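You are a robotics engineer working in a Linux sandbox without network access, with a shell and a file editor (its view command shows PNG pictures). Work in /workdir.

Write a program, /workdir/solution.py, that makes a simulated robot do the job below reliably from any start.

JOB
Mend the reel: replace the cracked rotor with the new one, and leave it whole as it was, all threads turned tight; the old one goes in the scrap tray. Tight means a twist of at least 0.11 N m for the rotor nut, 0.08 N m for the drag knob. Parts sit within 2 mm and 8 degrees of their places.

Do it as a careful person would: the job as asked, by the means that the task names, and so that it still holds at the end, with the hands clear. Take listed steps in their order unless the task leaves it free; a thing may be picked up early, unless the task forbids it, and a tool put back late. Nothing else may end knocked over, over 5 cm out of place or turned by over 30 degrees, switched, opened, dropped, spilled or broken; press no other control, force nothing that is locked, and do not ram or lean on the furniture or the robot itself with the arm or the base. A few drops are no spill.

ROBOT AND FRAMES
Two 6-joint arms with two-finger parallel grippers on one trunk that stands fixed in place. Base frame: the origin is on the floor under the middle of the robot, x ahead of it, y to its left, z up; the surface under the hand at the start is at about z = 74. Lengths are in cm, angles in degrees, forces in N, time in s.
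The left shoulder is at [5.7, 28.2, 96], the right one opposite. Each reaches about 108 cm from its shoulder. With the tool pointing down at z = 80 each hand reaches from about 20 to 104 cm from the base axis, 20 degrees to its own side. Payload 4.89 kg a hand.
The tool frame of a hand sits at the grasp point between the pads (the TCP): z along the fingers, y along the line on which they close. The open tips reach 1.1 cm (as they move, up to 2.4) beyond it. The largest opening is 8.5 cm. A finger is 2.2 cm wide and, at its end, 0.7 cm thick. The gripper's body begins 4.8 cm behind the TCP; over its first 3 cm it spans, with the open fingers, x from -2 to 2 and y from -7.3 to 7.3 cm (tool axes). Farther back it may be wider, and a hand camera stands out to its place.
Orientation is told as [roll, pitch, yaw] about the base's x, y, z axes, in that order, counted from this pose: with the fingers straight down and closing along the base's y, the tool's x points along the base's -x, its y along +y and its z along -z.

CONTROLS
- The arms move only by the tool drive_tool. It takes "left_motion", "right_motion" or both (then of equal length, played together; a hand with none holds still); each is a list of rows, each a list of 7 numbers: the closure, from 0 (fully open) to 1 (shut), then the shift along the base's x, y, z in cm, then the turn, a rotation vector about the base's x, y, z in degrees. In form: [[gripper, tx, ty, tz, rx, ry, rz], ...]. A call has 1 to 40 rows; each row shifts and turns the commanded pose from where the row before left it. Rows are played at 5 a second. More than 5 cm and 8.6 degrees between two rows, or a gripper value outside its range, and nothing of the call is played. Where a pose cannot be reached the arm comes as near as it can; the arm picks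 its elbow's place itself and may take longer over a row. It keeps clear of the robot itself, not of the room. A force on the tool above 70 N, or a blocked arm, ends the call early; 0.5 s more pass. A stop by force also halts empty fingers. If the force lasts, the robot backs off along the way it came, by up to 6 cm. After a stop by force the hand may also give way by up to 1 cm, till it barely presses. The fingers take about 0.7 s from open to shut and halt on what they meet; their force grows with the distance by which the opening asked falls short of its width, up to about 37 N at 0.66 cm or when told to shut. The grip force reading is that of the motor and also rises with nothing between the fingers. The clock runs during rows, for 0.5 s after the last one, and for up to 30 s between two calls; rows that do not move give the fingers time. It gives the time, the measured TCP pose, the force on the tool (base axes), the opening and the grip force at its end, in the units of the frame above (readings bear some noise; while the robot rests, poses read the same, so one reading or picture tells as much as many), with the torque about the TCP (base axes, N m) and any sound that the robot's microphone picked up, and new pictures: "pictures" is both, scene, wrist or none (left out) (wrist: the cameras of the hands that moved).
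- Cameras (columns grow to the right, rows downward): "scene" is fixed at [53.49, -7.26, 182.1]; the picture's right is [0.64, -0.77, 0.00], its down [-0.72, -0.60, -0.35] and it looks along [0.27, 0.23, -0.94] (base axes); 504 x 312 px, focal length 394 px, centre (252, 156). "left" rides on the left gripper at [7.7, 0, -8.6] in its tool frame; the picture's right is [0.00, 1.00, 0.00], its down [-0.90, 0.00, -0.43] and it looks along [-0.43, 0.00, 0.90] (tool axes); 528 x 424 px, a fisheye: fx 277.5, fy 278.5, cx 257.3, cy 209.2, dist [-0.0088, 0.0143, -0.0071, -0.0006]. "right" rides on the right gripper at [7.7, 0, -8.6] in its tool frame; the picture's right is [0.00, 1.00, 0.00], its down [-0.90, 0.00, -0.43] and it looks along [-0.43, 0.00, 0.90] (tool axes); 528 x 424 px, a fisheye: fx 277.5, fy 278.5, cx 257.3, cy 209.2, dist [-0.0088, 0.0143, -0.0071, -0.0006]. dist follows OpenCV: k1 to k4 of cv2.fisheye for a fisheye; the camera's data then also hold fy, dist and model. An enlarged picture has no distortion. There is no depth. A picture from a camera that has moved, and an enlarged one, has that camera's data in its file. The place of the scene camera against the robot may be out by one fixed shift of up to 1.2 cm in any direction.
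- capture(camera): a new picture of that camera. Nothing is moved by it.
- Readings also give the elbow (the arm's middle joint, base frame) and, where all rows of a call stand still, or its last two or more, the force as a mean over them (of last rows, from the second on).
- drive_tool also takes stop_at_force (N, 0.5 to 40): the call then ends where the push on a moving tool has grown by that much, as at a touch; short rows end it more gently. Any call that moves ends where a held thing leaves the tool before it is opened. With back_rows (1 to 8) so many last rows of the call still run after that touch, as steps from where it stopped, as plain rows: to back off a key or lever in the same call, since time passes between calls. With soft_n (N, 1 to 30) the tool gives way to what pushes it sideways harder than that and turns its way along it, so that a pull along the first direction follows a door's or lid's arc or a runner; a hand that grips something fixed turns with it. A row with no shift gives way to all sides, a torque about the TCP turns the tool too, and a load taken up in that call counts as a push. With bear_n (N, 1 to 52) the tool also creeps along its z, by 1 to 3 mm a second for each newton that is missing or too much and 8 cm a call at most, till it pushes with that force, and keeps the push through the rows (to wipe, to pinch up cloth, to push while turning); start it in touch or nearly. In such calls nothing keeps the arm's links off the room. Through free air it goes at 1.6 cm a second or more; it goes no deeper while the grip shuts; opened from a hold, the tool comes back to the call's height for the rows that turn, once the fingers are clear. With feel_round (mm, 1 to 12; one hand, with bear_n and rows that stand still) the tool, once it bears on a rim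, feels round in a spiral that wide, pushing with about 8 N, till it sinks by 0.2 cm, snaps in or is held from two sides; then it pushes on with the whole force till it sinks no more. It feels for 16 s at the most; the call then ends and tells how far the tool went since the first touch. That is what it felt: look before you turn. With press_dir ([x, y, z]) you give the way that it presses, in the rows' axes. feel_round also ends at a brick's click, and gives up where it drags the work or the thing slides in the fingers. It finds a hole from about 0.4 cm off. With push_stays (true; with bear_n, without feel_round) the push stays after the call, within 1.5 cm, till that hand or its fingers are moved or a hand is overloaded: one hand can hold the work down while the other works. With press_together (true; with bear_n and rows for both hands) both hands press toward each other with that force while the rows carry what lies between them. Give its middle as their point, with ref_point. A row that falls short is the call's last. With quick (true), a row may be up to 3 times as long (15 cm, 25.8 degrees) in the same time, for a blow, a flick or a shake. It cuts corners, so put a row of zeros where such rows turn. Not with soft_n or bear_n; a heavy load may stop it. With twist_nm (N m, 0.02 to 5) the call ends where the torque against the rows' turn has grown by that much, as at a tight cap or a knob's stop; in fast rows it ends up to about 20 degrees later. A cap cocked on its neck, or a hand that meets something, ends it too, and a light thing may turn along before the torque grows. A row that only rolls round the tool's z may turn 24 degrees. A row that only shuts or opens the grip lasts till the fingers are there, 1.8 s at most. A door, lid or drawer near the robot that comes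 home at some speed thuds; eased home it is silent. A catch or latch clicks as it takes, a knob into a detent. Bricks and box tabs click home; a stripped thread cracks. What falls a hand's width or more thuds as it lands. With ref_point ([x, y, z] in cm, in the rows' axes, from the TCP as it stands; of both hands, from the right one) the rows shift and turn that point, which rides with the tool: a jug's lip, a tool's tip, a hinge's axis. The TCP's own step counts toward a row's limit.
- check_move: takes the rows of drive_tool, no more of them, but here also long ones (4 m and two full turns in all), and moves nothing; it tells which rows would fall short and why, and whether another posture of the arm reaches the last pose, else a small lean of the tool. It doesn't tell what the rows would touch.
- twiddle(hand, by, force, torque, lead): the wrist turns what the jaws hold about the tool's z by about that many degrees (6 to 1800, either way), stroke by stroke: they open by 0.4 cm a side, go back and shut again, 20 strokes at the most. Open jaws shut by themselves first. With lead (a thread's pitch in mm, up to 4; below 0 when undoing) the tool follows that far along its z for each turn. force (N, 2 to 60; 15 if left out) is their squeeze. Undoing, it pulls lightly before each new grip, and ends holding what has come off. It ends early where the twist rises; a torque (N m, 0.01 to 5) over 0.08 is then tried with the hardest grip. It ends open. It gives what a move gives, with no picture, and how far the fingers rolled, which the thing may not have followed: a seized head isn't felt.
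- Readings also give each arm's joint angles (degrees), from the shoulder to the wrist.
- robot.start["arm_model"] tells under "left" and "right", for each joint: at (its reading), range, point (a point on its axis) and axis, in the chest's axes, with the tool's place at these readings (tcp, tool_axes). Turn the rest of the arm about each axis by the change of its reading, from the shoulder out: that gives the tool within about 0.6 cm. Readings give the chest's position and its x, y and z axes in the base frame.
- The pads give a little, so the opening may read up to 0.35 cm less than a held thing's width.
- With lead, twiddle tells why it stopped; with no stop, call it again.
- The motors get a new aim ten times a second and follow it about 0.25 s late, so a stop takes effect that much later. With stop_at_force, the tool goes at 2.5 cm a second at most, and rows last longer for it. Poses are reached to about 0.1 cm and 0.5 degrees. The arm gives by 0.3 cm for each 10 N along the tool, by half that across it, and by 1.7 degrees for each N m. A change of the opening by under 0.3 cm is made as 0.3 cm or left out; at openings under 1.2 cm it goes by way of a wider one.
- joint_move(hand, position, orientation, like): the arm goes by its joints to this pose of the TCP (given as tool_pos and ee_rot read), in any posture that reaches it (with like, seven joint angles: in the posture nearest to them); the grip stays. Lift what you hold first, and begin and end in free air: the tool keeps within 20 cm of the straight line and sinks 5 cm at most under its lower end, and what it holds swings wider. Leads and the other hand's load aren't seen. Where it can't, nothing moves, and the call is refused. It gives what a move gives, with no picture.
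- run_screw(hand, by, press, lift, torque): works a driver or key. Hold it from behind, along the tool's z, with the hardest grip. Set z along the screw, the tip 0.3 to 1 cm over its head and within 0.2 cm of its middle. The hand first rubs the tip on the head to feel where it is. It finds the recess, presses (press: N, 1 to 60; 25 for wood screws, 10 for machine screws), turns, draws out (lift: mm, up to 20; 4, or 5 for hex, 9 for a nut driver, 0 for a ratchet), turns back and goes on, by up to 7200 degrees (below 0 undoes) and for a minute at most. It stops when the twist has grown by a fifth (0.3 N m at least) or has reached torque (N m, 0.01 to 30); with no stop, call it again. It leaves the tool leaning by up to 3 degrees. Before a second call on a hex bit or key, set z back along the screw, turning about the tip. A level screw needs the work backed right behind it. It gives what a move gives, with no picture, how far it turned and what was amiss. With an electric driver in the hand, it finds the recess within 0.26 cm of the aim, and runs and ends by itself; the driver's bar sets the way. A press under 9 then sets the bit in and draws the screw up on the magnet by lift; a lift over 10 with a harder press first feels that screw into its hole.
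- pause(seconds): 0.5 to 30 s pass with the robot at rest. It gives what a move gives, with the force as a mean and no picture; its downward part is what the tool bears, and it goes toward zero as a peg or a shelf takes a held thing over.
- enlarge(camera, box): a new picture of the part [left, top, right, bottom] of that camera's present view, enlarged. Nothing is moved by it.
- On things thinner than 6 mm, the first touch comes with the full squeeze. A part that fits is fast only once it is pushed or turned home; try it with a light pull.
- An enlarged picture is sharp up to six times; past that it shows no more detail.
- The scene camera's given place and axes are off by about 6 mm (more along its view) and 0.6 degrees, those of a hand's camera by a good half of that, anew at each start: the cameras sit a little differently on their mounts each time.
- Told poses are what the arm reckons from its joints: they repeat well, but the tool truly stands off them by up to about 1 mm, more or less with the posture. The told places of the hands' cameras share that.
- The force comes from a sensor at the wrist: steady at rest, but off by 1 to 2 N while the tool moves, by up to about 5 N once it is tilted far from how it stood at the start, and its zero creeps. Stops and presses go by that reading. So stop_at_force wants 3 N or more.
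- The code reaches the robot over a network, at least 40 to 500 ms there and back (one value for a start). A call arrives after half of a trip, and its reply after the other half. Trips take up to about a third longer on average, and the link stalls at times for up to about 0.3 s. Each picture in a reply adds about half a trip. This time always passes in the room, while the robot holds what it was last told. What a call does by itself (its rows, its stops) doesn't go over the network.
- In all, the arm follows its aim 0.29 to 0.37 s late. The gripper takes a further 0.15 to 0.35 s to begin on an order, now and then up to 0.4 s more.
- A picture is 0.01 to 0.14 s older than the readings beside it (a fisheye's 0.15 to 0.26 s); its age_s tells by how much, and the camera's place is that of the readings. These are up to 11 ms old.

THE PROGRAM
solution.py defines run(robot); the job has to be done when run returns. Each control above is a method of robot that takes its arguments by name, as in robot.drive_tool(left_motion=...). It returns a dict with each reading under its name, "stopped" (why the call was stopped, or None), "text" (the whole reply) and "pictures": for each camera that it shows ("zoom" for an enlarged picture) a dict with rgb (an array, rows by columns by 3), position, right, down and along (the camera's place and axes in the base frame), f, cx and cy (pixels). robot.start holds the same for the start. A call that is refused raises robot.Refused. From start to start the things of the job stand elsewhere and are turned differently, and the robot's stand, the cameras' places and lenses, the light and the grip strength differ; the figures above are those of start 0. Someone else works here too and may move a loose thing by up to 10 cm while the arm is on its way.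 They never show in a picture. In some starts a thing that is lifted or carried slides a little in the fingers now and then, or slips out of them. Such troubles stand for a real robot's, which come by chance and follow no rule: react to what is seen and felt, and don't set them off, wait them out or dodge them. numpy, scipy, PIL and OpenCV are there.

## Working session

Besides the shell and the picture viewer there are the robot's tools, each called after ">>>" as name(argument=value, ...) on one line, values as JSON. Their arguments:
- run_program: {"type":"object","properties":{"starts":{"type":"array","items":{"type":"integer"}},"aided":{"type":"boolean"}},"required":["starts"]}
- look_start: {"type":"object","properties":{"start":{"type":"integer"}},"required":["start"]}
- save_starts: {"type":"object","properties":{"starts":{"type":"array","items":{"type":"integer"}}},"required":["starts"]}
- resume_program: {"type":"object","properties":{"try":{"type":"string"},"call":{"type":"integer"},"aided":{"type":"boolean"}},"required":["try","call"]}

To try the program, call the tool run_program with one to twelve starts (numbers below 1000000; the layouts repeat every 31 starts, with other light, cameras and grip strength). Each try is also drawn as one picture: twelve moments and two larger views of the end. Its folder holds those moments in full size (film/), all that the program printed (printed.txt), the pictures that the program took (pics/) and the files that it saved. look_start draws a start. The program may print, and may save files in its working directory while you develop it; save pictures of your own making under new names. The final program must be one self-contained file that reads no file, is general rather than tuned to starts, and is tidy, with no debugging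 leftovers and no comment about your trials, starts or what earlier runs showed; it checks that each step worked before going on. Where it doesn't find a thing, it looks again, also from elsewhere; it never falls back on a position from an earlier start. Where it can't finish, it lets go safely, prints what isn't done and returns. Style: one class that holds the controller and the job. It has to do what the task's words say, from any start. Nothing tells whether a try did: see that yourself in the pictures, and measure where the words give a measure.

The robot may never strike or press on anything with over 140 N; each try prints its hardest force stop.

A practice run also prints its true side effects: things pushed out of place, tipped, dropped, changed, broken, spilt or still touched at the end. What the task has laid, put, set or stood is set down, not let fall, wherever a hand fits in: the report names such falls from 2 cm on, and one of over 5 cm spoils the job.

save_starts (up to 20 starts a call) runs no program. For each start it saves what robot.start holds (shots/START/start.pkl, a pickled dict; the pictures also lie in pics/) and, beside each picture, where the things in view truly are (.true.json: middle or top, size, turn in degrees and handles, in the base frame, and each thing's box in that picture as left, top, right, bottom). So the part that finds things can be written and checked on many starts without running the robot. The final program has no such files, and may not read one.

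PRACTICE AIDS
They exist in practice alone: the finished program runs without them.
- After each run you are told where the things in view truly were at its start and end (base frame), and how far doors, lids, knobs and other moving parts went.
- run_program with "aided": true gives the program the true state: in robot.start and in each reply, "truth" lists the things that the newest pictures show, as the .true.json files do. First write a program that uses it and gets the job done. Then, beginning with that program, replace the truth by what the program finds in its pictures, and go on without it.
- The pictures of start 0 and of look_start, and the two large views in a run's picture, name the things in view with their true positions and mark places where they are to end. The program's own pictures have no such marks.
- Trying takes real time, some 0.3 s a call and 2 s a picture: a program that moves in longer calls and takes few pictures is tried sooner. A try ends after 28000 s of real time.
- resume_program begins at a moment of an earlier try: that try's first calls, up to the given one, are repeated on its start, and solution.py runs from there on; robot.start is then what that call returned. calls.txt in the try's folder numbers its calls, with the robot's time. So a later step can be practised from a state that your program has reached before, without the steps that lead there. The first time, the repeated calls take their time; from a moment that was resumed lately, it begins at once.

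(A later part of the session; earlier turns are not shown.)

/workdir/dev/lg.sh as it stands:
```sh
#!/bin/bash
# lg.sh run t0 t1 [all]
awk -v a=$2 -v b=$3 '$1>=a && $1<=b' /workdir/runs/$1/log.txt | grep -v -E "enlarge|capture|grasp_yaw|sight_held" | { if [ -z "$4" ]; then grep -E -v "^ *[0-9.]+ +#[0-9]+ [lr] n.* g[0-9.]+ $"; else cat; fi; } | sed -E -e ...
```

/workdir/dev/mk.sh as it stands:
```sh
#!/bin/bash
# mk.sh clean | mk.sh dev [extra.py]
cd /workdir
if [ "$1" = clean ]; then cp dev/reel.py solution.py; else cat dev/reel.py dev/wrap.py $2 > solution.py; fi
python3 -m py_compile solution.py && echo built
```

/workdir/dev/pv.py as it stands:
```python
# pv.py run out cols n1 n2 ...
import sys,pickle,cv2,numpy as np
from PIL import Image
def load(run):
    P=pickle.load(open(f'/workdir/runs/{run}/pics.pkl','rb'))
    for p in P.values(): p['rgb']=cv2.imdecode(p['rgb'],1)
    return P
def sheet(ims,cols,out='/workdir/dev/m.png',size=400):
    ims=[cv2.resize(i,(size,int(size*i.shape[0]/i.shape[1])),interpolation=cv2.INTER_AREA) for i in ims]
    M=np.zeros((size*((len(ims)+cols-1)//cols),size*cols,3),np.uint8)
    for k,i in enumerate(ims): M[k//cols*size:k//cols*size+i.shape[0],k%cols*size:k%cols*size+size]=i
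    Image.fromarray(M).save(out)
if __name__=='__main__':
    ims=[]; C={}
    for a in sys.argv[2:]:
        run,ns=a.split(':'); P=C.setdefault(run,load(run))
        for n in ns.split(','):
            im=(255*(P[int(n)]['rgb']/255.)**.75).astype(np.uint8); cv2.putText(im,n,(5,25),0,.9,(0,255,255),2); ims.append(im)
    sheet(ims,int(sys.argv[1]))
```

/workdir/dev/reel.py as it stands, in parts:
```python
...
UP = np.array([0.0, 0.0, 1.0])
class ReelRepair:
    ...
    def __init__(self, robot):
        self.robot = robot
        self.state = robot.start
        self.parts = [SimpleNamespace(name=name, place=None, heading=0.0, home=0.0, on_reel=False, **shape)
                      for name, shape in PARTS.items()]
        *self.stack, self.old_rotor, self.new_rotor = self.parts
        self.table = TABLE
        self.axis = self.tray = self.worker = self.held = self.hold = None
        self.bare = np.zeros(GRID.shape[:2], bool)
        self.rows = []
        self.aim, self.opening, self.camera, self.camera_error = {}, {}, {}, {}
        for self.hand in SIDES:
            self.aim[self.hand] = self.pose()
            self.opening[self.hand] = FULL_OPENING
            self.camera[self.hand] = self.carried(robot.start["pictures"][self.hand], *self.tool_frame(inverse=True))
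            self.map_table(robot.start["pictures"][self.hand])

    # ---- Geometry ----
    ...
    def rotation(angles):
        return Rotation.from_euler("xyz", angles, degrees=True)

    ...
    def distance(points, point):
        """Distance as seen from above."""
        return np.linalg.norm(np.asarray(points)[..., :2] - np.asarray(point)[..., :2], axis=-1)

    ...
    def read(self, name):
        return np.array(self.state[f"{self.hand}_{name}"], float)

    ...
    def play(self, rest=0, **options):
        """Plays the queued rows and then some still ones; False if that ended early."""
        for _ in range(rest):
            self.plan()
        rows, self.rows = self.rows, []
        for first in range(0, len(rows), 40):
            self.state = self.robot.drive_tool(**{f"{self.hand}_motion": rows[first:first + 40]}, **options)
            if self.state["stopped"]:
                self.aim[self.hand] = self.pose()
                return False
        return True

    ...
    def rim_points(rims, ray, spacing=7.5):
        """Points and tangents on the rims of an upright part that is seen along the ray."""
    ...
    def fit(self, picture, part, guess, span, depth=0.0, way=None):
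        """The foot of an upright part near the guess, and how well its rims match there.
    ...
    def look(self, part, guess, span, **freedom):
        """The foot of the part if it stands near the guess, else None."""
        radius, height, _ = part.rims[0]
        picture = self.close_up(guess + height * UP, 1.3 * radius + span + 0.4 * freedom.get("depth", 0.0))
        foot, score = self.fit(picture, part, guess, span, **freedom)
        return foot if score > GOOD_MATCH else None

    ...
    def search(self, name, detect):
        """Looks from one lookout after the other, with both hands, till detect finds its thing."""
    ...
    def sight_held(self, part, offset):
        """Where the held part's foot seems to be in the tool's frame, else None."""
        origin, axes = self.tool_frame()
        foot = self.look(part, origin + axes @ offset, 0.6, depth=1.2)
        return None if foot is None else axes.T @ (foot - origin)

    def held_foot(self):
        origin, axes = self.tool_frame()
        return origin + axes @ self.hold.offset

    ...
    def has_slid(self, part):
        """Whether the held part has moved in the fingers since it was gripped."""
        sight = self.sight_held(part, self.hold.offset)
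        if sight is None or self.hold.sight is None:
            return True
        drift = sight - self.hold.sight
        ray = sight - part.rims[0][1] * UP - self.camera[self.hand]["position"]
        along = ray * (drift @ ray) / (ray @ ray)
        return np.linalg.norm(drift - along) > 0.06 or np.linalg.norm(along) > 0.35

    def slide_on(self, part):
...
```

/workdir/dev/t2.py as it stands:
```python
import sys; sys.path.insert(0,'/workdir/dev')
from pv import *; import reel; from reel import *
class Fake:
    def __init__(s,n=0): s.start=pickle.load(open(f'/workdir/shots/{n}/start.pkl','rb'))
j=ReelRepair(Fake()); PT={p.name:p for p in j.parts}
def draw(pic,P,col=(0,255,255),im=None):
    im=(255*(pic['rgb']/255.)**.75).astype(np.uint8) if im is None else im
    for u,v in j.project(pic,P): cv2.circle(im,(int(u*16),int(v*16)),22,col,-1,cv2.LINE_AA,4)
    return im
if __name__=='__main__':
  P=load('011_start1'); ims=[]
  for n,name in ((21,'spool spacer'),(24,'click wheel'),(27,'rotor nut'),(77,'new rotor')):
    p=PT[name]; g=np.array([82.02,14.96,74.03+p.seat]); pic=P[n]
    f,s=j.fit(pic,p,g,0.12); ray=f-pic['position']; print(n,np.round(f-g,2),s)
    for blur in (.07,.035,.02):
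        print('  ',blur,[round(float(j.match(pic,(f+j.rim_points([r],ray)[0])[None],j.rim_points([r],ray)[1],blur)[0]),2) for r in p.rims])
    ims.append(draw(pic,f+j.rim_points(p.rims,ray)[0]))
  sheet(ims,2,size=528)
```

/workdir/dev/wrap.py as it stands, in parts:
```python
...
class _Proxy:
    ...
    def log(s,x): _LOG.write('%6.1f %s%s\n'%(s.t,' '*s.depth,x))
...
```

```bash
cd /workdir; python3 - <<'E'
s=open('dev/reel.py').read()
s=s.replace('''        """Plays the queued rows and then some still ones; False if that ended early."""''','''        """Plays the queued rows and then some still ones; False if that ended early or fell short."""''')
s=s.replace('''                self.aim[self.hand] = self.pose()
                return False
        return True

    def move(''','''                break
        pose, aim = self.pose(), self.aim[self.hand]
        askew = (self.rotation(pose[3:]) * self.rotation(aim[3:]).inv()).magnitude()
        if self.state["stopped"] or np.linalg.norm(pose[:3] - aim[:3]) > 1.0 or np.degrees(askew) > 6.0:
            self.aim[self.hand] = pose
            return False
        return True

    def move(''')
s=s.replace('''        foot = self.look(part, origin + axes @ offset, 0.6, depth=1.2)
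''','''        foot = self.look(part, origin + axes @ offset, 0.6)
''')
s=s.replace('''        if sight is None or self.hold.sight is None:
            return True
        drift = sight - self.hold.sight
        ray = sight - part.rims[0][1] * UP - self.camera[self.hand]["position"]
        along = ray * (drift @ ray) / (ray @ ray)
        return np.linalg.norm(drift - along) > 0.06 or np.linalg.norm(along) > 0.35
''','''        return sight is None or self.hold.sight is None or np.linalg.norm(sight - self.hold.sight) > 0.08
''')
open('dev/reel.py','w').write(s)
E
sed -i 's/if self.state\["stopped"\]:\n *self.aim/&/' dev/reel.py; sed -n 160,180p dev/reel.py; grep -n "sight" dev/reel.py; grep -h "sight_held" runs/013_*/log.txt | cut -c1-170 | head -40
```

```text
            self.opening[self.hand] = opening
        closure = 1 - self.opening[self.hand] / FULL_OPENING
        change = goal - start
        count = int(max(np.linalg.norm(change[:3]) / step, np.linalg.norm(change[3:]) / turn)) + 1
        attitudes = self.rotation(np.linspace(start[3:], goal[3:], count + 1))
        for rotation_vector in (attitudes[1:] * attitudes[:-1].inv()).as_rotvec(degrees=True):
            self.rows.append(np.r_[closure, change[:3] / count, rotation_vector].round(5).tolist())
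        self.aim[self.hand] = goal

    def plan_roll(self, angle, lead=0.0, turn=23.8):
        aim = self.aim[self.hand]
        self.plan(z=aim[2] + lead * angle, yaw=aim[5] + angle, turn=turn)

    def play(self, rest=0, **options):
        """Plays the queued rows and then some still ones; False if that ended early or fell short."""
        for _ in range(rest):
            self.plan()
        rows, self.rows = self.rows, []
        for first in range(0, len(rows), 40):
            self.state = self.robot.drive_tool(**{f"{self.hand}_motion": rows[first:first + 40]}, **options)
            if self.state["stopped"]:
330:        the line of sight unless given.
455:            for origin, axes, sight in views:
456:                miss = axes.T @ (np.r_[unknown[6:], guess[2]] + top - origin) - lens - unknown[:3] - turn.apply(sight)
457:                along = sight * (miss @ sight) / (sight @ sight)
558:    def sight_held(self, part, offset):
610:        self.hold.sight = self.hold.offset if part.on_reel else self.sight_held(part, self.hold.offset)
680:        sight = self.sight_held(part, self.hold.offset)
681:        return sight is None or self.hold.sight is None or np.linalg.norm(sight - self.hold.sight) > 0.08
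 403.4   < sight_held (cracked rotor,[-0.01, -0.02, 5.6])  -> [-0.01, -0.02, 5.6]  cpu0.1
 452.3   < sight_held (new rotor,[-0.13, -0.04, 5.63])  -> [-0.07, -0.04, 5.55]  cpu0.1
 463.1    < sight_held (new rotor,[-0.13, -0.04, 5.63])  -> [-0.07, -0.0, 5.55]  cpu0.1
 495.5   < sight_held (rotor nut,[-0.05, -0.01, 2.52])  -> [-0.02, -0.01, 2.48]  cpu0.1
 524.0   < sight_held (rotor nut,[0.02, -0.03, 2.59])  -> [0.05, -0.03, 2.55]  cpu0.1
 534.0    < sight_held (rotor nut,[0.02, -0.03, 2.59])  -> [0.01, 0.01, 2.59]  cpu0.1
 650.8   < sight_held (click wheel,[0.01, -0.01, 2.52])  -> [-0.27, -0.02, 2.88]  cpu0.1
 660.0    < sight_held (click wheel,[0.01, -0.01, 2.52])  -> [-0.22, -0.03, 2.88]  cpu0.1
 688.3   < sight_held (spool spacer,[-0.04, -0.03, 2.64])  -> [-0.04, -0.03, 2.64]  cpu0.1
 697.4    < sight_held (spool spacer,[-0.04, -0.03, 2.64])  -> [-0.05, -0.02, 2.64]  cpu0.1
 726.2   < sight_held (spool,[0.02, -0.05, 6.15])  -> [0.02, -0.05, 6.15]  cpu0.1
 735.2    < sight_held (spool,[0.02, -0.05, 6.15])  -> [-0.05, -0.05, 6.19]  cpu0.1
 762.4   < sight_held (drag knob,[-0.01, -0.03, 2.41])  -> [-0.15, -0.01, 2.65]  cpu0.1
 772.8    < sight_held (drag knob,[-0.01, -0.03, 2.41])  -> [-0.13, 0.02, 2.65]  cpu0.1
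 396.5   < sight_held (cracked rotor,[0.05, 0.04, 5.63])  -> [0.07, 0.04, 5.59]  cpu0.1
 444.4   < sight_held (new rotor,[-0.09, -0.04, 5.59])  -> [0.06, -0.04, 5.43]  cpu0.1
 457.6    < sight_held (new rotor,[-0.09, -0.04, 5.59])  -> [0.06, -0.0, 5.39]  cpu0.1
 489.6   < sight_held (rotor nut,[-0.06, 0.0, 2.57])  -> [0.0, 0.0, 2.49]  cpu0.1
 499.9    < sight_held (rotor nut,[-0.06, 0.0, 2.57])  -> [0.04, -0.0, 2.45]  cpu0.1
 612.9   < sight_held (click wheel,[-0.01, 0.0, 2.52])  -> [-0.22, 0.01, 2.76]  cpu0.1
 621.6    < sight_held (click wheel,[-0.01, 0.0, 2.52])  -> [-0.54, 0.02, 3.08]  cpu0.1
 648.0   < sight_held (click wheel,[0.04, 0.02, 2.53])  -> [-0.2, 0.02, 2.81]  cpu0.1
 656.8    < sight_held (click wheel,[0.04, 0.02, 2.53])  -> [-0.45, 0.04, 3.09]  cpu0.2
 683.9   < sight_held (click wheel,[-0.0, 0.01, 2.55])  -> [-0.21, 0.02, 2.79]  cpu0.1
 692.6    < sight_held (click wheel,[-0.0, 0.01, 2.55])  -> [-0.45, 0.02, 3.11]  cpu0.1
 719.5   < sight_held (click wheel,[-0.05, 0.02, 2.45])  -> [-0.3, 0.02, 2.73]  cpu0.2
 728.3    < sight_held (click wheel,[-0.05, 0.02, 2.45])  -> [-0.55, -0.0, 3.01]  cpu0.1
 755.2   < sight_held (click wheel,[-0.0, 0.03, 2.58])  -> [-0.21, 0.03, 2.82]  cpu0.1
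 764.0    < sight_held (click wheel,[-0.0, 0.03, 2.58])  -> [-0.49, 0.01, 3.14]  cpu0.2
 790.0   < sight_held (click wheel,[-0.06, 0.02, 2.5])  -> [-0.24, 0.03, 2.7]  cpu0.1
 798.7    < sight_held (click wheel,[-0.06, 0.02, 2.5])  -> [-0.54, -0.0, 3.06]  cpu0.1
 825.8   < sight_held (click wheel,[-0.03, 0.02, 2.5])  -> [-0.28, 0.02, 2.78]  cpu0.1
 834.7    < sight_held (click wheel,[-0.03, 0.02, 2.5])  -> [-0.54, 0.03, 3.06]  cpu0.2
 864.8   < sight_held (click wheel,[-0.01, 0.03, 2.51])  -> [-0.26, 0.03, 2.79]  cpu0.2
 873.5    < sight_held (click wheel,[-0.01, 0.03, 2.51])  -> [-0.51, 0.02, 3.07]  cpu0.1
```

```bash
cd /workdir; cat > dev/t5.py <<'E'
from t2 import *
import re
for run in ('013_start4','013_start0'):
    P=load(run); L=open(f'/workdir/runs/{run}/log.txt').read().split('\n'); ims=[]
    for i,l in enumerate(L):
        m=re.search(r'sight_held \((.*?),(\[.*?\])\)',l)
        if m:
            n=int(re.search(r'pic(\d+)',[x for x in L[i-3:i] if 'enlarge' in x][-1])[1]); pic=P[n]; part=PT[m[1]]; off=np.array(eval(m[2]))
            pose=pic['pose']; axes=j.rotation(pose[3:]).as_matrix()@np.diag([-1.,1,-1]); 
            f,s=j.fit(pic,part,pose[:3]+axes@off,0.6)
            print(run,n,m[1],off,np.round(axes.T@(f-pose[:3]),2),round(s,2))
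            if m[1]=='click wheel' and len(ims)<4: ims.append(draw(pic,f+j.rim_points(part.rims,f-pic['position'])[0]))
    if run=='013_start4': sheet(ims,4,size=400)
E
cd dev; python3 t5.py
```

```text
013_start4 31 cracked rotor [0.05 0.04 5.63] [0.04 0.04 5.63] 0.57
013_start4 41 new rotor [-0.09 -0.04  5.59] [-0.09 -0.05  5.59] 0.56
013_start4 43 new rotor [-0.09 -0.04  5.59] [-0.12  0.    5.59] 0.48
013_start4 50 rotor nut [-0.06  0.    2.57] [-0.06 -0.    2.57] 0.67
013_start4 51 rotor nut [-0.06  0.    2.57] [-0.07 -0.    2.57] 0.65
013_start4 57 click wheel [-0.01  0.    2.52] [-0.01  0.01  2.52] 0.55
013_start4 58 click wheel [-0.01  0.    2.52] [-0.06  0.03  2.52] 0.53
013_start4 63 click wheel [0.04 0.02 2.53] [0.04 0.02 2.53] 0.57
013_start4 64 click wheel [0.04 0.02 2.53] [0.03 0.04 2.53] 0.56
013_start4 69 click wheel [-0.    0.01  2.55] [-0.    0.01  2.55] 0.56
013_start4 70 click wheel [-0.    0.01  2.55] [0.03 0.01 2.55] 0.54
013_start4 75 click wheel [-0.05  0.02  2.45] [-0.05  0.02  2.45] 0.58
013_start4 76 click wheel [-0.05  0.02  2.45] [-0.06 -0.    2.45] 0.53
013_start4 81 click wheel [-0.    0.03  2.58] [0.   0.03 2.58] 0.58
013_start4 82 click wheel [-0.    0.03  2.58] [-0.    0.01  2.58] 0.56
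013_start4 87 click wheel [-0.06  0.02  2.5 ] [-0.06  0.02  2.5 ] 0.58
013_start4 88 click wheel [-0.06  0.02  2.5 ] [-0.05  0.    2.5 ] 0.52
013_start4 93 click wheel [-0.03  0.02  2.5 ] [-0.04  0.02  2.5 ] 0.57
013_start4 94 click wheel [-0.03  0.02  2.5 ] [-0.06  0.02  2.5 ] 0.52
013_start4 102 click wheel [-0.01  0.03  2.51] [-0.02  0.03  2.51] 0.57
013_start4 103 click wheel [-0.01  0.03  2.51] [-0.02  0.01  2.51] 0.53
013_start0 31 cracked rotor [-0.01 -0.02  5.6 ] [-0.01 -0.02  5.6 ] 0.6
013_start0 41 new rotor [-0.13 -0.04  5.63] [-0.13 -0.04  5.63] 0.61
013_start0 43 new rotor [-0.13 -0.04  5.63] [-0.12 -0.    5.63] 0.63
013_start0 50 rotor nut [-0.05 -0.01  2.52] [-0.05 -0.02  2.52] 0.7
013_start0 58 rotor nut [ 0.02 -0.03  2.59] [ 0.03 -0.03  2.59] 0.7
013_start0 59 rotor nut [ 0.02 -0.03  2.59] [0.01 0.01 2.59] 0.7
013_start0 65 click wheel [ 0.01 -0.01  2.52] [ 0.01 -0.01  2.52] 0.53
013_start0 66 click wheel [ 0.01 -0.01  2.52] [ 0.04 -0.03  2.52] 0.51
013_start0 72 spool spacer [-0.04 -0.03  2.64] [-0.03 -0.03  2.64] 0.59
013_start0 73 spool spacer [-0.04 -0.03  2.64] [-0.04 -0.02  2.64] 0.58
013_start0 79 spool [ 0.02 -0.05  6.15] [ 0.02 -0.05  6.15] 0.68
013_start0 80 spool [ 0.02 -0.05  6.15] [-0.02 -0.05  6.15] 0.66
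013_start0 86 drag knob [-0.01 -0.03  2.41] [-0.01 -0.01  2.41] 0.42
013_start0 87 drag knob [-0.01 -0.03  2.41] [ 0.   -0.    2.41] 0.45
```

View /workdir/dev/m.png

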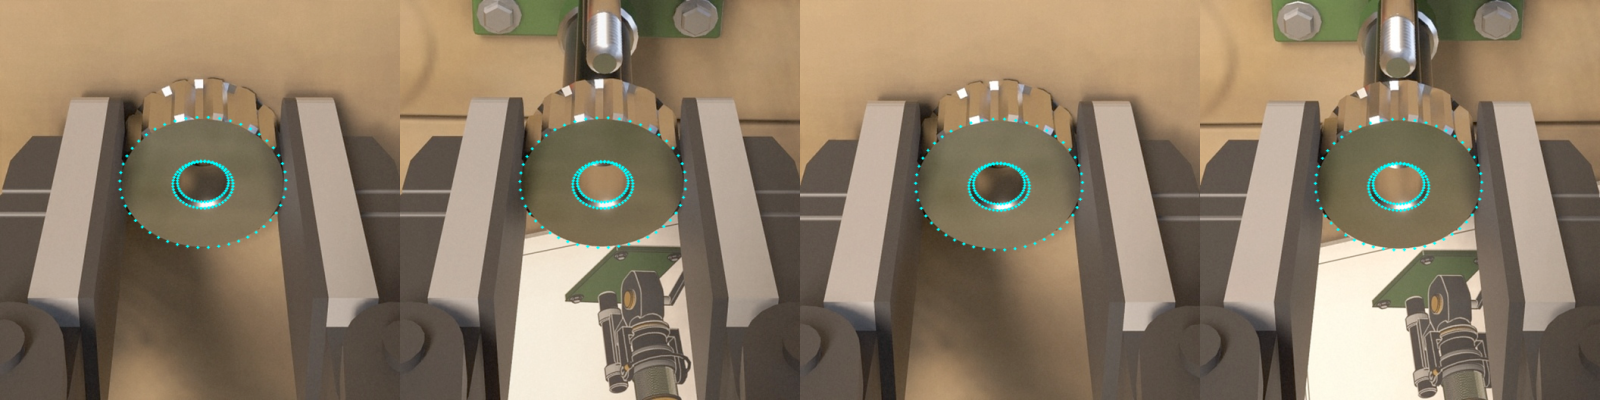

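```bash
cd /workdir; python3 - <<'E'
s=open('dev/reel.py').read()
a=s.index('    def sight_held('); b=s.index('    def held_foot(')
s=s[:a]+s[b:]
s=s.replace('''        self.hold.sight = self.hold.offset if part.on_reel else self.sight_held(part, self.hold.offset)
''','')
s=s.replace('''        sight = self.sight_held(part, self.hold.offset)
        return sight is None or self.hold.sight is None or np.linalg.norm(sight - self.hold.sight) > 0.08
''','''        foot = self.look(part, self.held_foot(), 0.6)
        return foot is None or self.distance(foot, self.held_foot()) > 0.1
''')
open('dev/reel.py','w').write(s)
E
cp dev/reel.py dev/bak/reel_015.py; dev/mk.sh dev
```

```text
built
```

>>> run_program(starts=[31,32,33,34,35,36,37,38,39,40,41,42], aided=true)

```text
start 31: the program ran to its end; ended at 628 s after 325 calls; force stops 0; side effects: none; picture: runs/015_start31/film.png
truly, at the start (base frame, cm): rotor middle [88.2, 21.9, 77.1], turned 13.0 degrees; spool middle [82.0, 15.0, 89.2], turned -90.0 degrees; drag knob middle [82.0, 15.0, 93.7], turned -90.0 degrees; cracked rotor middle [80.7, 15.0, 86.3], turned -90.0 degrees; scrap top [89.0, -13.4, 74.4], turned -119.0 degrees
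truly, at the end (base frame, cm): rotor middle [80.7, 15.0, 86.3], turned -88.0 degrees; click wheel middle [56.4, 18.4, 74.4], turned -112.0 degrees; spool spacer middle [65.0, 23.7, 74.5], turned -90.0 degrees; spool middle [54.5, 23.2, 77.1], turned -96.0 degrees; rotor nut middle [82.0, 15.0, 87.7], turned 173.0 degrees; drag knob middle [62.0, 15.0, 75.2], turned 29.0 degrees; cracked rotor middle [89.0, -13.5, 77.5], turned 0.0 degrees; scrap top [89.0, -13.4, 74.4], turned -119.0 degrees
Stopped: the click wheel could not be moved to its place. Not done: fit the click wheel; fit the spool spacer; fit the spool; fit the drag knob.
sim time 627.8 calls 325

start 32: the program ran to its end; ended at 702 s after 363 calls; force stops 0; side effects: none; picture: runs/015_start32/film.png
truly, at the start (base frame, cm): rotor middle [79.2, 48.2, 77.1], turned 159.0 degrees; spool middle [82.0, 15.0, 89.2], turned -90.0 degrees; drag knob middle [82.0, 15.0, 93.7], turned -90.0 degrees; cracked rotor middle [80.7, 15.0, 86.3], turned -90.0 degrees; scrap top [81.2, -18.8, 74.4], turned -123.0 degrees
truly, at the end (base frame, cm): rotor middle [80.7, 15.0, 86.3], turned -89.0 degrees; spool middle [82.0, 15.0, 89.2], turned -90.0 degrees; drag knob middle [82.0, 15.0, 93.7], turned -176.0 degrees; cracked rotor middle [81.5, -18.8, 77.5], turned 180.0 degrees; scrap top [81.2, -18.8, 74.4], turned -123.0 degrees
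The reel is mended, and the cracked rotor is in the scrap tray.
sim time 702.1 calls 363

start 33: the program ran to its end; ended at 789 s after 428 calls; force stops 0; side effects: none; picture: runs/015_start33/film.png
truly, at the start (base frame, cm): rotor middle [88.0, 20.9, 77.1], turned -132.0 degrees; spool middle [82.0, 5.0, 89.2], turned -90.0 degrees; drag knob middle [82.0, 5.0, 93.7], turned -90.0 degrees; cracked rotor middle [80.7, 5.0, 86.3], turned -90.0 degrees; scrap top [75.2, -15.4, 74.4], turned -104.0 degrees
truly, at the end (base frame, cm): rotor middle [80.7, 5.1, 86.3], turned -91.0 degrees; spool middle [82.1, 5.1, 89.2], turned -86.0 degrees; drag knob middle [75.2, 4.6, 75.2], turned -176.0 degrees; cracked rotor middle [75.3, -15.6, 77.5], turned 1.0 degrees; scrap top [75.2, -15.4, 74.4], turned -104.0 degrees
Stopped: the drag knob could not be moved to its place. Not done: fit the drag knob.
sim time 789.3 calls 428

start 34: the program ran to its end; ended at 1775 s after 541 calls; force stops 0; side effects: none; picture: runs/015_start34/film.png
truly, at the start (base frame, cm): rotor middle [85.1, 26.4, 77.1], turned 82.0 degrees; spool middle [82.0, -5.0, 89.2], turned -90.0 degrees; drag knob middle [82.0, -5.0, 93.7], turned -90.0 degrees; cracked rotor middle [80.7, -5.0, 86.3], turned -90.0 degrees; scrap top [83.1, -25.9, 74.4], turned -114.0 degrees
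truly, at the end (base frame, cm): rotor middle [81.1, -4.1, 86.3], turned -139.0 degrees; click wheel middle [58.7, 3.9, 74.4], turned -99.0 degrees; spool spacer middle [58.5, -13.5, 74.5], turned -90.0 degrees; spool middle [51.0, -6.7, 77.1], turned -90.0 degrees; rotor nut middle [81.9, -5.0, 87.7], turned 123.0 degrees; drag knob middle [62.0, -5.0, 75.2], turned 3.0 degrees; cracked rotor middle [83.4, -26.0, 77.5], turned -1.0 degrees; scrap top [83.1, -25.9, 74.4], turned -114.0 degrees
Stopped: the rotor nut could not be moved to its place. Not done: fit the rotor nut; fit the click wheel; fit the spool spacer; fit the spool; fit the drag knob.
sim time 1774.6 calls 541

start 35: the program ran to its end; ended at 823 s after 414 calls; force stops 0; side effects: none; picture: runs/015_start35/film.png
truly, at the start (base frame, cm): rotor middle [87.4, 13.3, 77.1], turned 63.0 degrees; spool middle [82.0, 5.0, 89.2], turned -90.0 degrees; drag knob middle [82.0, 5.0, 93.7], turned -90.0 degrees; cracked rotor middle [80.7, 5.0, 86.3], turned -90.0 degrees; scrap top [80.5, -24.3, 74.4], turned -92.0 degrees
truly, at the end (base frame, cm): rotor middle [80.7, 5.1, 86.3], turned -93.0 degrees; spool middle [82.0, 5.0, 89.2], turned -90.0 degrees; drag knob middle [82.0, 5.0, 93.7], turned -175.0 degrees; cracked rotor middle [80.7, -24.3, 77.5], turned -178.0 degrees; scrap top [80.5, -24.3, 74.4], turned -92.0 degrees
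The reel is mended, and the cracked rotor is in the scrap tray.
sim time 822.6 calls 414

start 36: the program ran to its end; ended at 817 s after 358 calls; force stops 0; side effects: none; picture: runs/015_start36/film.png
truly, at the start (base frame, cm): rotor middle [86.2, 30.4, 77.1], turned -24.0 degrees; spool middle [82.0, -5.0, 89.2], turned -90.0 degrees; drag knob middle [82.0, -5.0, 93.7], turned -90.0 degrees; cracked rotor middle [80.7, -5.0, 86.3], turned -90.0 degrees; scrap top [64.0, -24.7, 74.4], turned -114.0 degrees; scrap tray middle [64.0, -24.7, 75.5], turned -114.0 degrees
truly, at the end (base frame, cm): rotor middle [80.7, -5.0, 86.3], turned -91.0 degrees; spool middle [82.0, -5.0, 89.2], turned -90.0 degrees; drag knob middle [82.0, -5.0, 93.7], turned -175.0 degrees; cracked rotor middle [63.9, -24.8, 77.5], turned -179.0 degrees; scrap top [64.0, -24.7, 74.4], turned -114.0 degrees; scrap tray middle [64.0, -24.7, 75.5], turned -114.0 degrees
The reel is mended, and the cracked rotor is in the scrap tray.
sim time 816.4 calls 358

start 37: the program ran to its end; ended at 731 s after 356 calls; force stops 0; side effects: none; picture: runs/015_start37/film.png
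truly, at the start (base frame, cm): rotor middle [72.0, 29.7, 77.1], turned -29.0 degrees; spool middle [82.0, 5.0, 89.2], turned -90.0 degrees; drag knob middle [82.0, 5.0, 93.7], turned -90.0 degrees; cracked rotor middle [80.7, 5.0, 86.3], turned -90.0 degrees; scrap top [85.0, -21.0, 74.4], turned -77.0 degrees
truly, at the end (base frame, cm): rotor middle [80.8, 5.0, 86.3], turned -91.0 degrees; spool middle [82.0, 5.0, 89.2], turned -90.0 degrees; drag knob middle [82.0, 5.0, 93.7], turned 124.0 degrees; cracked rotor middle [85.0, -21.0, 77.5], turned -179.0 degrees; scrap top [85.0, -21.0, 74.4], turned -77.0 degrees
The reel is mended, and the cracked rotor is in the scrap tray.
sim time 730.9 calls 356

start 38: the program ran to its end; ended at 913 s after 389 calls; force stops 0; side effects: none; picture: runs/015_start38/film.png
truly, at the start (base frame, cm): rotor middle [77.4, 12.8, 77.1], turned -19.0 degrees; spool middle [82.0, -5.0, 89.2], turned -90.0 degrees; drag knob middle [82.0, -5.0, 93.7], turned -90.0 degrees; cracked rotor middle [80.7, -5.0, 86.3], turned -90.0 degrees; scrap top [66.4, -26.7, 74.4], turned -56.0 degrees; scrap tray middle [66.4, -26.7, 75.5], turned -56.0 degrees
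truly, at the end (base frame, cm): rotor middle [80.7, -5.0, 86.3], turned -91.0 degrees; click wheel middle [82.0, -5.0, 89.0], turned -90.0 degrees; spool spacer middle [82.0, -5.0, 89.9], turned -111.0 degrees; spool middle [82.0, -5.0, 89.2], turned -90.0 degrees; rotor nut middle [82.0, -5.0, 87.7], turned 179.0 degrees; drag knob middle [82.0, -5.0, 93.7], turned -174.0 degrees; cracked rotor middle [66.3, -26.8, 77.5], turned 0.0 degrees; scrap top [66.4, -26.7, 74.4], turned -56.0 degrees; scrap tray middle [66.4, -26.7, 75.5], turned -56.0 degrees
The reel is mended, and the cracked rotor is in the scrap tray.
sim time 913.0 calls 389

start 39: the program ran to its end; ended at 776 s after 356 calls; force stops 0; side effects: none; picture: runs/015_start39/film.png
truly, at the start (base frame, cm): rotor middle [70.5, 26.2, 77.1], turned -163.0 degrees; spool middle [87.0, 15.0, 89.2], turned -90.0 degrees; drag knob middle [87.0, 15.0, 93.7], turned -90.0 degrees; cracked rotor middle [85.7, 15.0, 86.3], turned -90.0 degrees; scrap top [80.3, -4.6, 74.4], turned -53.0 degrees
truly, at the end (base frame, cm): rotor middle [85.8, 15.0, 86.3], turned -88.0 degrees; spool middle [87.0, 15.0, 89.2], turned -90.0 degrees; drag knob middle [87.0, 15.0, 93.7], turned 172.0 degrees; cracked rotor middle [80.5, -4.7, 77.5], turned 1.0 degrees; scrap top [80.3, -4.6, 74.4], turned -53.0 degrees
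The reel is mended, and the cracked rotor is in the scrap tray.
sim time 776.1 calls 356

start 40: the program ran to its end; ended at 735 s after 351 calls; force stops 0; side effects: none; picture: runs/015_start40/film.png
truly, at the start (base frame, cm): rotor middle [69.5, 34.8, 77.1], turned -35.0 degrees; spool middle [82.0, 10.0, 89.2], turned -90.0 degrees; drag knob middle [82.0, 10.0, 93.7], turned -90.0 degrees; cracked rotor middle [80.7, 10.0, 86.3], turned -90.0 degrees; scrap top [75.1, -18.0, 74.4], turned -103.0 degrees
truly, at the end (base frame, cm): rotor middle [80.8, 10.0, 86.3], turned -91.0 degrees; click wheel middle [82.0, 10.0, 89.0], turned -90.0 degrees; spool spacer middle [82.0, 10.0, 89.9], turned -90.0 degrees; spool middle [64.2, 28.8, 76.8], turned -5.0 degrees; rotor nut middle [82.0, 10.0, 87.7], turned -173.0 degrees; drag knob middle [62.0, 10.0, 75.2], turned 30.0 degrees; cracked rotor middle [75.1, -18.0, 77.5], turned -176.0 degrees; scrap top [75.1, -18.0, 74.4], turned -103.0 degrees
Stopped: the spool can't be found. Not done: fit the spool; fit the drag knob.
sim time 734.4 calls 351

start 41: the program ran to its end; ended at 832 s after 399 calls; force stops 0; side effects: none; picture: runs/015_start41/film.png
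truly, at the start (base frame, cm): rotor middle [64.7, 21.8, 77.1], turned 79.0 degrees; spool middle [82.0, 5.0, 89.2], turned -90.0 degrees; drag knob middle [82.0, 5.0, 93.7], turned -90.0 degrees; cracked rotor middle [80.7, 5.0, 86.3], turned -90.0 degrees; scrap top [76.5, -26.3, 74.4], turned -110.0 degrees
truly, at the end (base frame, cm): 
Stopped: the spool can't be found. Not done: fit the spool; fit the drag knob.
sim time 832.2 calls 399

start 42: the program ran to its end; ended at 787 s after 356 calls; force stops 0; side effects: none; picture: runs/015_start42/film.png
truly, at the start (base frame, cm): rotor middle [77.0, 41.9, 77.1], turned 150.0 degrees; spool middle [82.0, 5.0, 89.2], turned -90.0 degrees; drag knob middle [82.0, 5.0, 93.7], turned -90.0 degrees; cracked rotor middle [80.7, 5.0, 86.3], turned -90.0 degrees; scrap top [83.5, -27.9, 74.4], turned -123.0 degrees
truly, at the end (base frame, cm): rotor middle [80.7, 5.0, 86.3], turned -90.0 degrees; spool middle [82.0, 5.0, 89.2], turned -83.0 degrees; drag knob middle [82.0, 5.0, 93.7], turned -175.0 degrees; cracked rotor middle [83.6, -27.9, 77.5], turned 1.0 degrees; scrap top [83.5, -27.9, 74.4], turned -123.0 degrees
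The reel is mended, and the cracked rotor is in the scrap tray.
sim time 787.3 calls 356
```

```bash
cd /workdir; for s in 31 33 34; do echo "== $s"; grep -n -E "> transfer|> recover|LEFT|left the tool|thud" runs/015_start$s/log.txt | sed -E 's/ p\[.*g[0-9.]+ / /' | cut -c1-130 | head -30; done
```

```text
== 31
49:  30.2 > transfer (drag knob,g) 
87: 129.1 > transfer (spool,g) 
112: 158.3 > transfer (spool spacer,g) 
133: 179.4 > transfer (click wheel,g) 
155: 203.9 > transfer (rotor nut,g) 
194: 301.7 > transfer (cracked rotor,g) 
279: 380.3 > transfer (new rotor,g) 
332: 429.6 > transfer (rotor nut,g) 
401: 533.7 > transfer (click wheel,g) 
415: 540.6  > recover (click wheel) 
440: 551.6  > recover (click wheel) 
465: 562.6  > recover (click wheel) 
490: 573.5  > recover (click wheel) 
515: 584.3  > recover (click wheel) 
540: 595.3  > recover (click wheel) 
565: 606.9  > recover (click wheel) 
590: 618.7  > recover (click wheel) 
== 33
49:  30.1 > transfer (drag knob,g) 
87: 128.4 > transfer (spool,g) 
112: 158.2 > transfer (spool spacer,g) 
133: 179.9 > transfer (click wheel,g) 
155: 204.7 > transfer (rotor nut,g) 
194: 301.7 > transfer (cracked rotor,g) 
282: 381.8 > transfer (new rotor,g) 
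335: 427.9 > transfer (rotor nut,g) 
405: 534.2 > transfer (click wheel,g) 
450: 564.5 > transfer (spool spacer,g) 
495: 594.5 > transfer (spool,g) 
540: 625.5 > transfer (drag knob,g) 
563: 645.1   #321 l n16  heard: thud | stopped in row 15 (left hand): the held thing left the tool; the commanded pose is now the 
565: 645.1  > recover (drag knob) 
599: 668.4  > recover (drag knob) 
626: 685.2  > recover (drag knob) 
654: 703.7  > recover (drag knob) 
682: 722.4  > recover (drag knob) 
710: 741.1  > recover (drag knob) 
738: 759.8  > recover (drag knob) 
766: 778.6  > recover (drag knob) 
== 34
50:  35.1 > transfer (drag knob,g) 
88: 133.0 > transfer (spool,g) 
113: 162.5 > transfer (spool spacer,g) 
134: 184.8 > transfer (click wheel,g) 
156: 209.7 > transfer (rotor nut,g) 
195: 308.2 > transfer (cracked rotor,g) 
227: 339.8 > transfer (new rotor,g) 
332: 432.0 > transfer (rotor nut,g) 
354: 448.4   #203 r n4  heard: thud | stopped in row 4 (right hand): the held thing left the tool; the commanded pose is now the m
356: 448.4  > recover (rotor nut) 
389: 468.4   #221 r n4  stopped in row 4 (right hand): the held thing left the tool; the commanded pose is now the measured one
391: 468.4  > recover (rotor nut) 
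478: 718.9  > recover (rotor nut) 
554: 970.6  > recover (rotor nut) 
630:1219.9  > recover (rotor nut) 
706:1469.2  > recover (rotor nut) 
737:1498.3  > recover (rotor nut) 
825:1765.1  > recover (rotor nut) 
```

```bash
cd /workdir; for s in 32 35 36 37 38 39 40 41 42; do echo "== $s"; grep -E "> recover|left the tool|thud|has_slid -> True|< has_slid +-> True" runs/015_start$s/log.txt | sed -E 's/ p\[.*g[0-9.]+ / /' | cut -c1-130 | head -12; done
```

```text
== 32
 538.4  > recover (spool spacer) 
== 35
 418.2   < has_slid   -> True 
 418.2  > recover (new rotor) 
 471.8  > recover (rotor nut) 
 496.0   < has_slid   -> True 
 496.0  > recover (rotor nut) 
== 36
== 37
== 38
 333.9   #111 r n9  heard: thud | stopped in row 9 (right hand): the held thing left the tool; the commanded pose is now the measu
 333.9  > recover (rotor nut) 
 358.8   #124 r n22 {'stop_at_force': 10} stopped in row 10 (right hand): the held thing left the tool; the commanded pose is now 
 358.8  > recover (cracked rotor) 
 434.2  > recover (new rotor) 
== 39
== 40
 353.6    #124 l n1  stopped in row 1 (left hand): the held thing left the tool; the commanded pose is now the measured one
 353.6  > recover (cracked rotor) 
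 680.3   #301 l n12  stopped in row 5 (left hand): the held thing left the tool; the commanded pose is now the measured one
 680.3  > recover (spool) 
== 41
 444.8  > recover (new rotor) 
 674.9   #285 l n2  stopped in row 2 (left hand): the held thing left the tool; the commanded pose is now the measured one
 674.9  > recover (spool spacer) 
 741.0   #327 l n13  heard: thud | stopped in row 12 (left hand): the held thing left the tool; the commanded pose is now the meas
 741.0  > recover (spool) 
 772.8   #349 l n12  stopped in row 5 (left hand): the held thing left the tool; the commanded pose is now the measured one
 772.8  > recover (spool) 
== 42
```

```bash
cd /workdir; ls -la --time-style=full-iso runs/015_start3[1249]/ | grep -E "log.txt|film.png|:$" | cut -c30-; W=200 dev/lg.sh 015_start31 533 553 all; echo; W=200 dev/lg.sh 015_start33 640 686 all
```

```text
3445 1970-01-01 00:00:00.000000000 +0000 film.png
3336 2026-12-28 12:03:27.214443943 +0000 log.txt

8726 1970-01-01 00:00:00.000000000 +0000 film.png
8813 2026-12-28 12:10:56.858465439 +0000 log.txt

3238 1970-01-01 00:00:00.000000000 +0000 film.png
2902 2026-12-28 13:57:05.301230385 +0000 log.txt

8778 1970-01-01 00:00:00.000000000 +0000 film.png
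8062 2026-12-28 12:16:09.866480402 +0000 log.txt
 533.7 #234 l n5 p[82.05,15.0,98.14] e[0.02,-0.04,0.05] r[0.2,0.1,0.5] F[0.2,-0.3,-0.7] Mz-0.05 w8.51 g0.0 
 533.7 < fit (rotor nut,[82.03,15.04,87.29],0.20) -> ([82.09,15.05,87.29],0.62) T rotor nut [82.0,15.0] z87.2 hd83.0 tilt0
 533.7 < find_on_shaft -> True 
 533.7 < seated -> True 
 533.7 < mount -> True 
 533.7 < transfer -> None 
 533.7 > transfer (click wheel,g) 
 533.7 > take (click wheel) 
 533.7 > approach (click wheel) 
 536.8 #236 l n10 p[52.96,11.69,90.12] e[0.02,-0.05,0.03] r[0.2,0.0,0.5] F[0.5,-0.2,-0.4] Mz-0.03 w8.51 g0.1 
 536.8 < fit (click wheel,[52.94,11.74,74.09],1.50) -> ([52.93,11.8,74.09],0.53) T click wheel [52.9,11.7] z74.0 hd167.0 tilt0
 539.0 #239 l n2 p[52.95,11.8,90.09] e[0.02,-0.0,0.0] r[0.2,0.1,0.5] F[0.5,-0.1,-0.6] Mz-0.03 w3.51 g0.0 
 540.6 #240 l n4 p[52.96,11.76,81.59] e[0.03,-0.04,-0.02] r[0.2,0.1,0.5] F[0.3,-0.4,0.3] Mz-0.02 w3.51 g0.2 
 540.6 < fit (click wheel,[52.93,11.8,74.09],0.60) -> ([53.4,11.9,74.09],0.03) T click wheel [56.4,18.4] z74.0 hd158.0 tilt0
 540.6 < approach -> False 
 540.6 < take -> False {offset=[-0.02,0.02,2.58],force=-0.30,turn=125.20,twist=-0.02}
 540.6 > recover (click wheel) 
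 541.8 #242 l n1 p[52.96,11.75,81.6] e[0.03,-0.05,-0.01] r[0.2,0.0,0.5] F[0.3,0.0,0.2] Mz-0.01 w3.51 g0.1 
 543.0 #243 l n2 p[52.93,11.76,90.06] e[0.0,-0.04,-0.03] r[0.2,0.0,0.5] F[0.2,-0.1,-0.6] Mz-0.03 w3.51 g0.0 
 543.0 > find (click wheel) 
 545.2 #244 l n4 p[52.9,11.76,96.07] e[-0.03,-0.04,-0.02] r[0.2,-0.1,0.5] F[0.6,-0.1,-0.8] Mz-0.04 w8.51 g0.1 
 545.2 > spot (click wheel,74.09) 
 545.2 < fit (click wheel,[56.25,18.5,74.09],0.60) -> ([56.52,18.5,74.09],0.42) T click wheel [56.4,18.4] z74.0 hd158.0 tilt0
 545.2 < spot -> [56.52,18.5,74.09] 
 545.2 < find -> None 
 545.2 < recover -> None 
 545.2 > take (click wheel) 
 545.2 > approach (click wheel) 
 547.3 #247 l n4 p[56.51,18.47,90.06] e[-0.01,-0.03,-0.03] r[0.0,0.1,0.5] F[-0.3,-0.5,-0.6] Mz-0.02 w8.51 g0.1 
 547.3 < fit (click wheel,[56.52,18.5,74.09],1.50) -> ([56.43,18.47,74.09],0.51) T click wheel [56.4,18.4] z74.0 hd158.0 tilt0
 550.0 #250 l n4 p[56.45,18.47,90.11] e[0.02,0.0,0.02] r[0.0,0.2,-57.5] F[0.5,-0.7,0.3] Mz-0.03 w3.48 g0.1 
 551.6 #251 l n4 p[56.44,18.45,81.61] e[0.01,-0.02,0.0] r[0.0,0.2,-57.4] F[0.4,-0.7,-0.5] Mz-0.02 w3.48 g0.2 
 551.6 < fit (click wheel,[56.43,18.47,74.09],0.60) -> ([57.07,18.13,74.09],0.16) T click wheel [56.4,18.4] z74.0 hd158.0 tilt0
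 551.6 < approach -> False 
 551.6 < take -> False {offset=[-0.02,0.02,2.58],force=-0.30,turn=125.20,twist=-0.02}
 551.6 > recover (click wheel) 
 552.9 #253 l n1 p[56.44,18.45,81.62] e[0.01,-0.02,0.01] r[0.0,0.2,-57.4] F[0.5,-0.8,-0.6] Mz-0.02 w3.48 g0.0 

 640.1 #319 l n3 sf10 p[62.02,4.95,77.38] e[-0.03,0.07,-0.08] r[0.0,0.1,0.0] F[-0.3,0.3,-0.7] Mz-0.01 w3.75 g25.9 
 640.1 < take -> True {offset=[0.03,0.0,2.44],force=0.10,turn=124.90}
 640.1 > mount (drag knob) 
 641.5 #320 l n3 p[62.05,4.92,90.01] e[0.0,0.04,-0.01] r[0.0,0.0,0.0] F[-0.4,0.7,-0.9] Mz-0.01 w3.75 g25.6 
 645.1 #321 l n16 p[80.6,5.07,98.04] e[-1.33,0.06,0.02] r[0.1,-0.1,124.8] F[-0.9,1.4,-0.2] Mz0.0 w0.0 g13.7 heard: thud | stop 15  LEFT
 645.1 < mount -> False 
 645.1 > recover (drag knob) 
 646.9 #322 l n1 p[80.61,5.09,98.02] e[0.01,0.02,-0.02] r[0.1,0.0,124.8] F[-0.8,0.9,0.1] Mz-0.02 w4.97 g0.0 
 647.9 #323 l n1 p[80.61,5.09,98.02] e[0.01,0.02,-0.02] r[0.1,0.0,124.8] F[-1.0,1.2,-0.2] Mz-0.02 w4.97 g0.1 
 647.9 > find_on_shaft (drag knob) 
 652.3 #324 l n18 p[81.9,5.07,98.04] e[-0.03,0.06,0.02] r[0.0,0.0,0.0] F[-0.5,0.7,-0.3] Mz0.0 w8.51 g0.1 
 652.3 < fit (drag knob,[81.93,5.01,92.52],0.20) -> ([81.82,4.9,92.52],0.12) T drag knob [75.2,4.6] z74.0 hd94.0 tilt0
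 652.3 < fit (drag knob,[81.93,5.01,92.87],0.10) {depth=0.75,way=[0.0,0.0,1.0]} -> ([81.8,4.94,92.53],0.13) T drag knob [75.2,4.6] z74.0 hd94.0 tilt0
 652.3 < find_on_shaft -> False 
 652.3 > find (drag knob) 
 654.4 #327 l n3 p[81.9,5.07,98.03] e[-0.03,0.06,0.01] r[0.0,0.0,0.0] F[-0.2,0.5,0.0] Mz0.0 w8.51 g0.0 
 654.4 > spot (drag knob,74.02) 
 654.4 < fit (drag knob,[75.0,4.5,74.02],0.60) -> ([75.21,4.53,74.02],0.59) T drag knob [75.2,4.6] z74.0 hd94.0 tilt0
 654.4 < spot -> [75.21,4.53,74.02] 
 654.4 < find -> None 
 654.4 < recover -> None 
 654.4 > take (drag knob) 
 654.4 > approach (drag knob) 
 656.3 #330 l n3 p[75.19,4.63,98.04] e[-0.02,0.1,0.02] r[0.0,0.0,0.1] F[0.1,0.8,-0.1] Mz-0.01 w8.51 g0.1 
 656.3 < fit (drag knob,[75.21,4.53,74.02],1.50) -> ([75.26,4.63,74.02],0.53) T drag knob [75.2,4.6] z74.0 hd94.0 tilt0
 658.6 #333 l n2 p[75.26,4.69,98.02] e[0.0,0.06,0.0] r[0.0,0.0,0.1] F[0.0,0.3,-0.2] Mz0.0 w5.04 g0.0 
 665.5 #334 l n34 sf4.0 p[75.27,4.66,83.97] e[0.01,0.03,2.55] r[0.0,-0.2,0.1] F[-0.3,1.0,-0.3] Mz-0.01 w5.04 g0.1 stop 31  FORCE
 666.9 #335 l n3 p[75.23,4.67,83.99] e[-0.04,0.01,0.02] r[0.0,-0.1,0.0] F[-0.5,0.5,0.1] Mz0.01 w5.04 g0.2 
 666.9 < fit (drag knob,[75.26,4.63,74.02],0.60) -> ([75.15,4.6,74.02],0.55) T drag knob [75.2,4.6] z74.0 hd94.0 tilt0
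 666.9 < approach -> True 
 668.4 #337 l n2 p[75.8,4.63,83.6] e[0.65,0.03,3.73] r[0.0,-3.9,0.6] F[-3.6,5.9,67.1] Mz0.34 w5.13 g2.0 
 668.4 < take -> False {offset=[0.03,0.0,2.44],force=0.10,turn=124.90}
 668.4 > recover (drag knob) 
 669.4 #338 l n1 p[75.8,4.62,83.59] e[0.0,-0.01,-0.01] r[0.1,-4.0,0.7] F[-3.1,6.1,67.0] Mz0.34 w5.13 g1.4 
 671.0 #339 l n4 p[75.13,4.59,94.24] e[-0.67,-0.04,-3.78] r[0.0,0.0,0.1] F[-0.5,0.4,-0.2] Mz-0.03 w5.04 g0.1 
 671.0 > find (drag knob) 
 672.3 #340 l n3 p[75.16,4.6,95.99] e[0.03,0.01,-0.03] r[0.0,0.0,0.1] F[-0.3,0.8,-0.4] Mz-0.01 w8.51 g0.0 
 672.3 > spot (drag knob,74.02) 
 672.3 < fit (drag knob,[75.0,4.5,74.02],0.60) -> ([75.26,4.59,74.02],0.52) T drag knob [75.2,4.6] z74.0 hd94.0 tilt0
 672.3 < spot -> [75.26,4.59,74.02] 
 672.3 < find -> None 
 672.3 < recover -> None 
 672.3 > take (drag knob) 
 672.3 > approach (drag knob) 
 673.8 #343 l n1 p[75.13,4.62,97.99] e[0.0,0.03,-0.03] r[0.0,0.0,0.1] F[-0.3,0.9,-0.2] Mz-0.01 w8.51 g0.0 
 673.8 < fit (drag knob,[75.26,4.59,74.02],1.50) -> ([75.27,4.62,74.02],0.51) T drag knob [75.2,4.6] z74.0 hd94.0 tilt0
 675.5 #346 l n2 p[75.32,4.64,98.01] e[0.05,0.02,-0.01] r[0.0,0.1,0.1] F[-0.3,0.4,-0.6] Mz0.0 w5.04 g0.0 
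 682.3 #347 l n34 sf4.0 p[75.34,4.61,83.93] e[0.07,-0.01,2.51] r[0.0,-0.2,0.1] F[-1.2,1.0,1.3] Mz0.02 w5.04 g0.0 stop 31  FORCE
 683.7 #348 l n3 p[75.3,4.67,84.01] e[-0.04,0.06,0.08] r[0.0,-0.1,0.1] F[-0.2,0.2,0.3] Mz0.0 w5.04 g0.0 
 683.7 < fit (drag knob,[75.27,4.62,74.02],0.60) -> ([75.19,4.63,74.02],0.57) T drag knob [75.2,4.6] z74.0 hd94.0 tilt0
 683.7 < approach -> True 
 685.2 #350 l n2 p[75.79,4.66,83.62] e[0.6,0.03,3.75] r[0.1,-3.7,0.5] F[-3.2,4.5,66.3] Mz0.22 w5.08 g1.3 
 685.2 < take -> False {offset=[0.03,0.0,2.44],force=0.10,turn=124.90}
 685.2 > recover (drag knob) 
```

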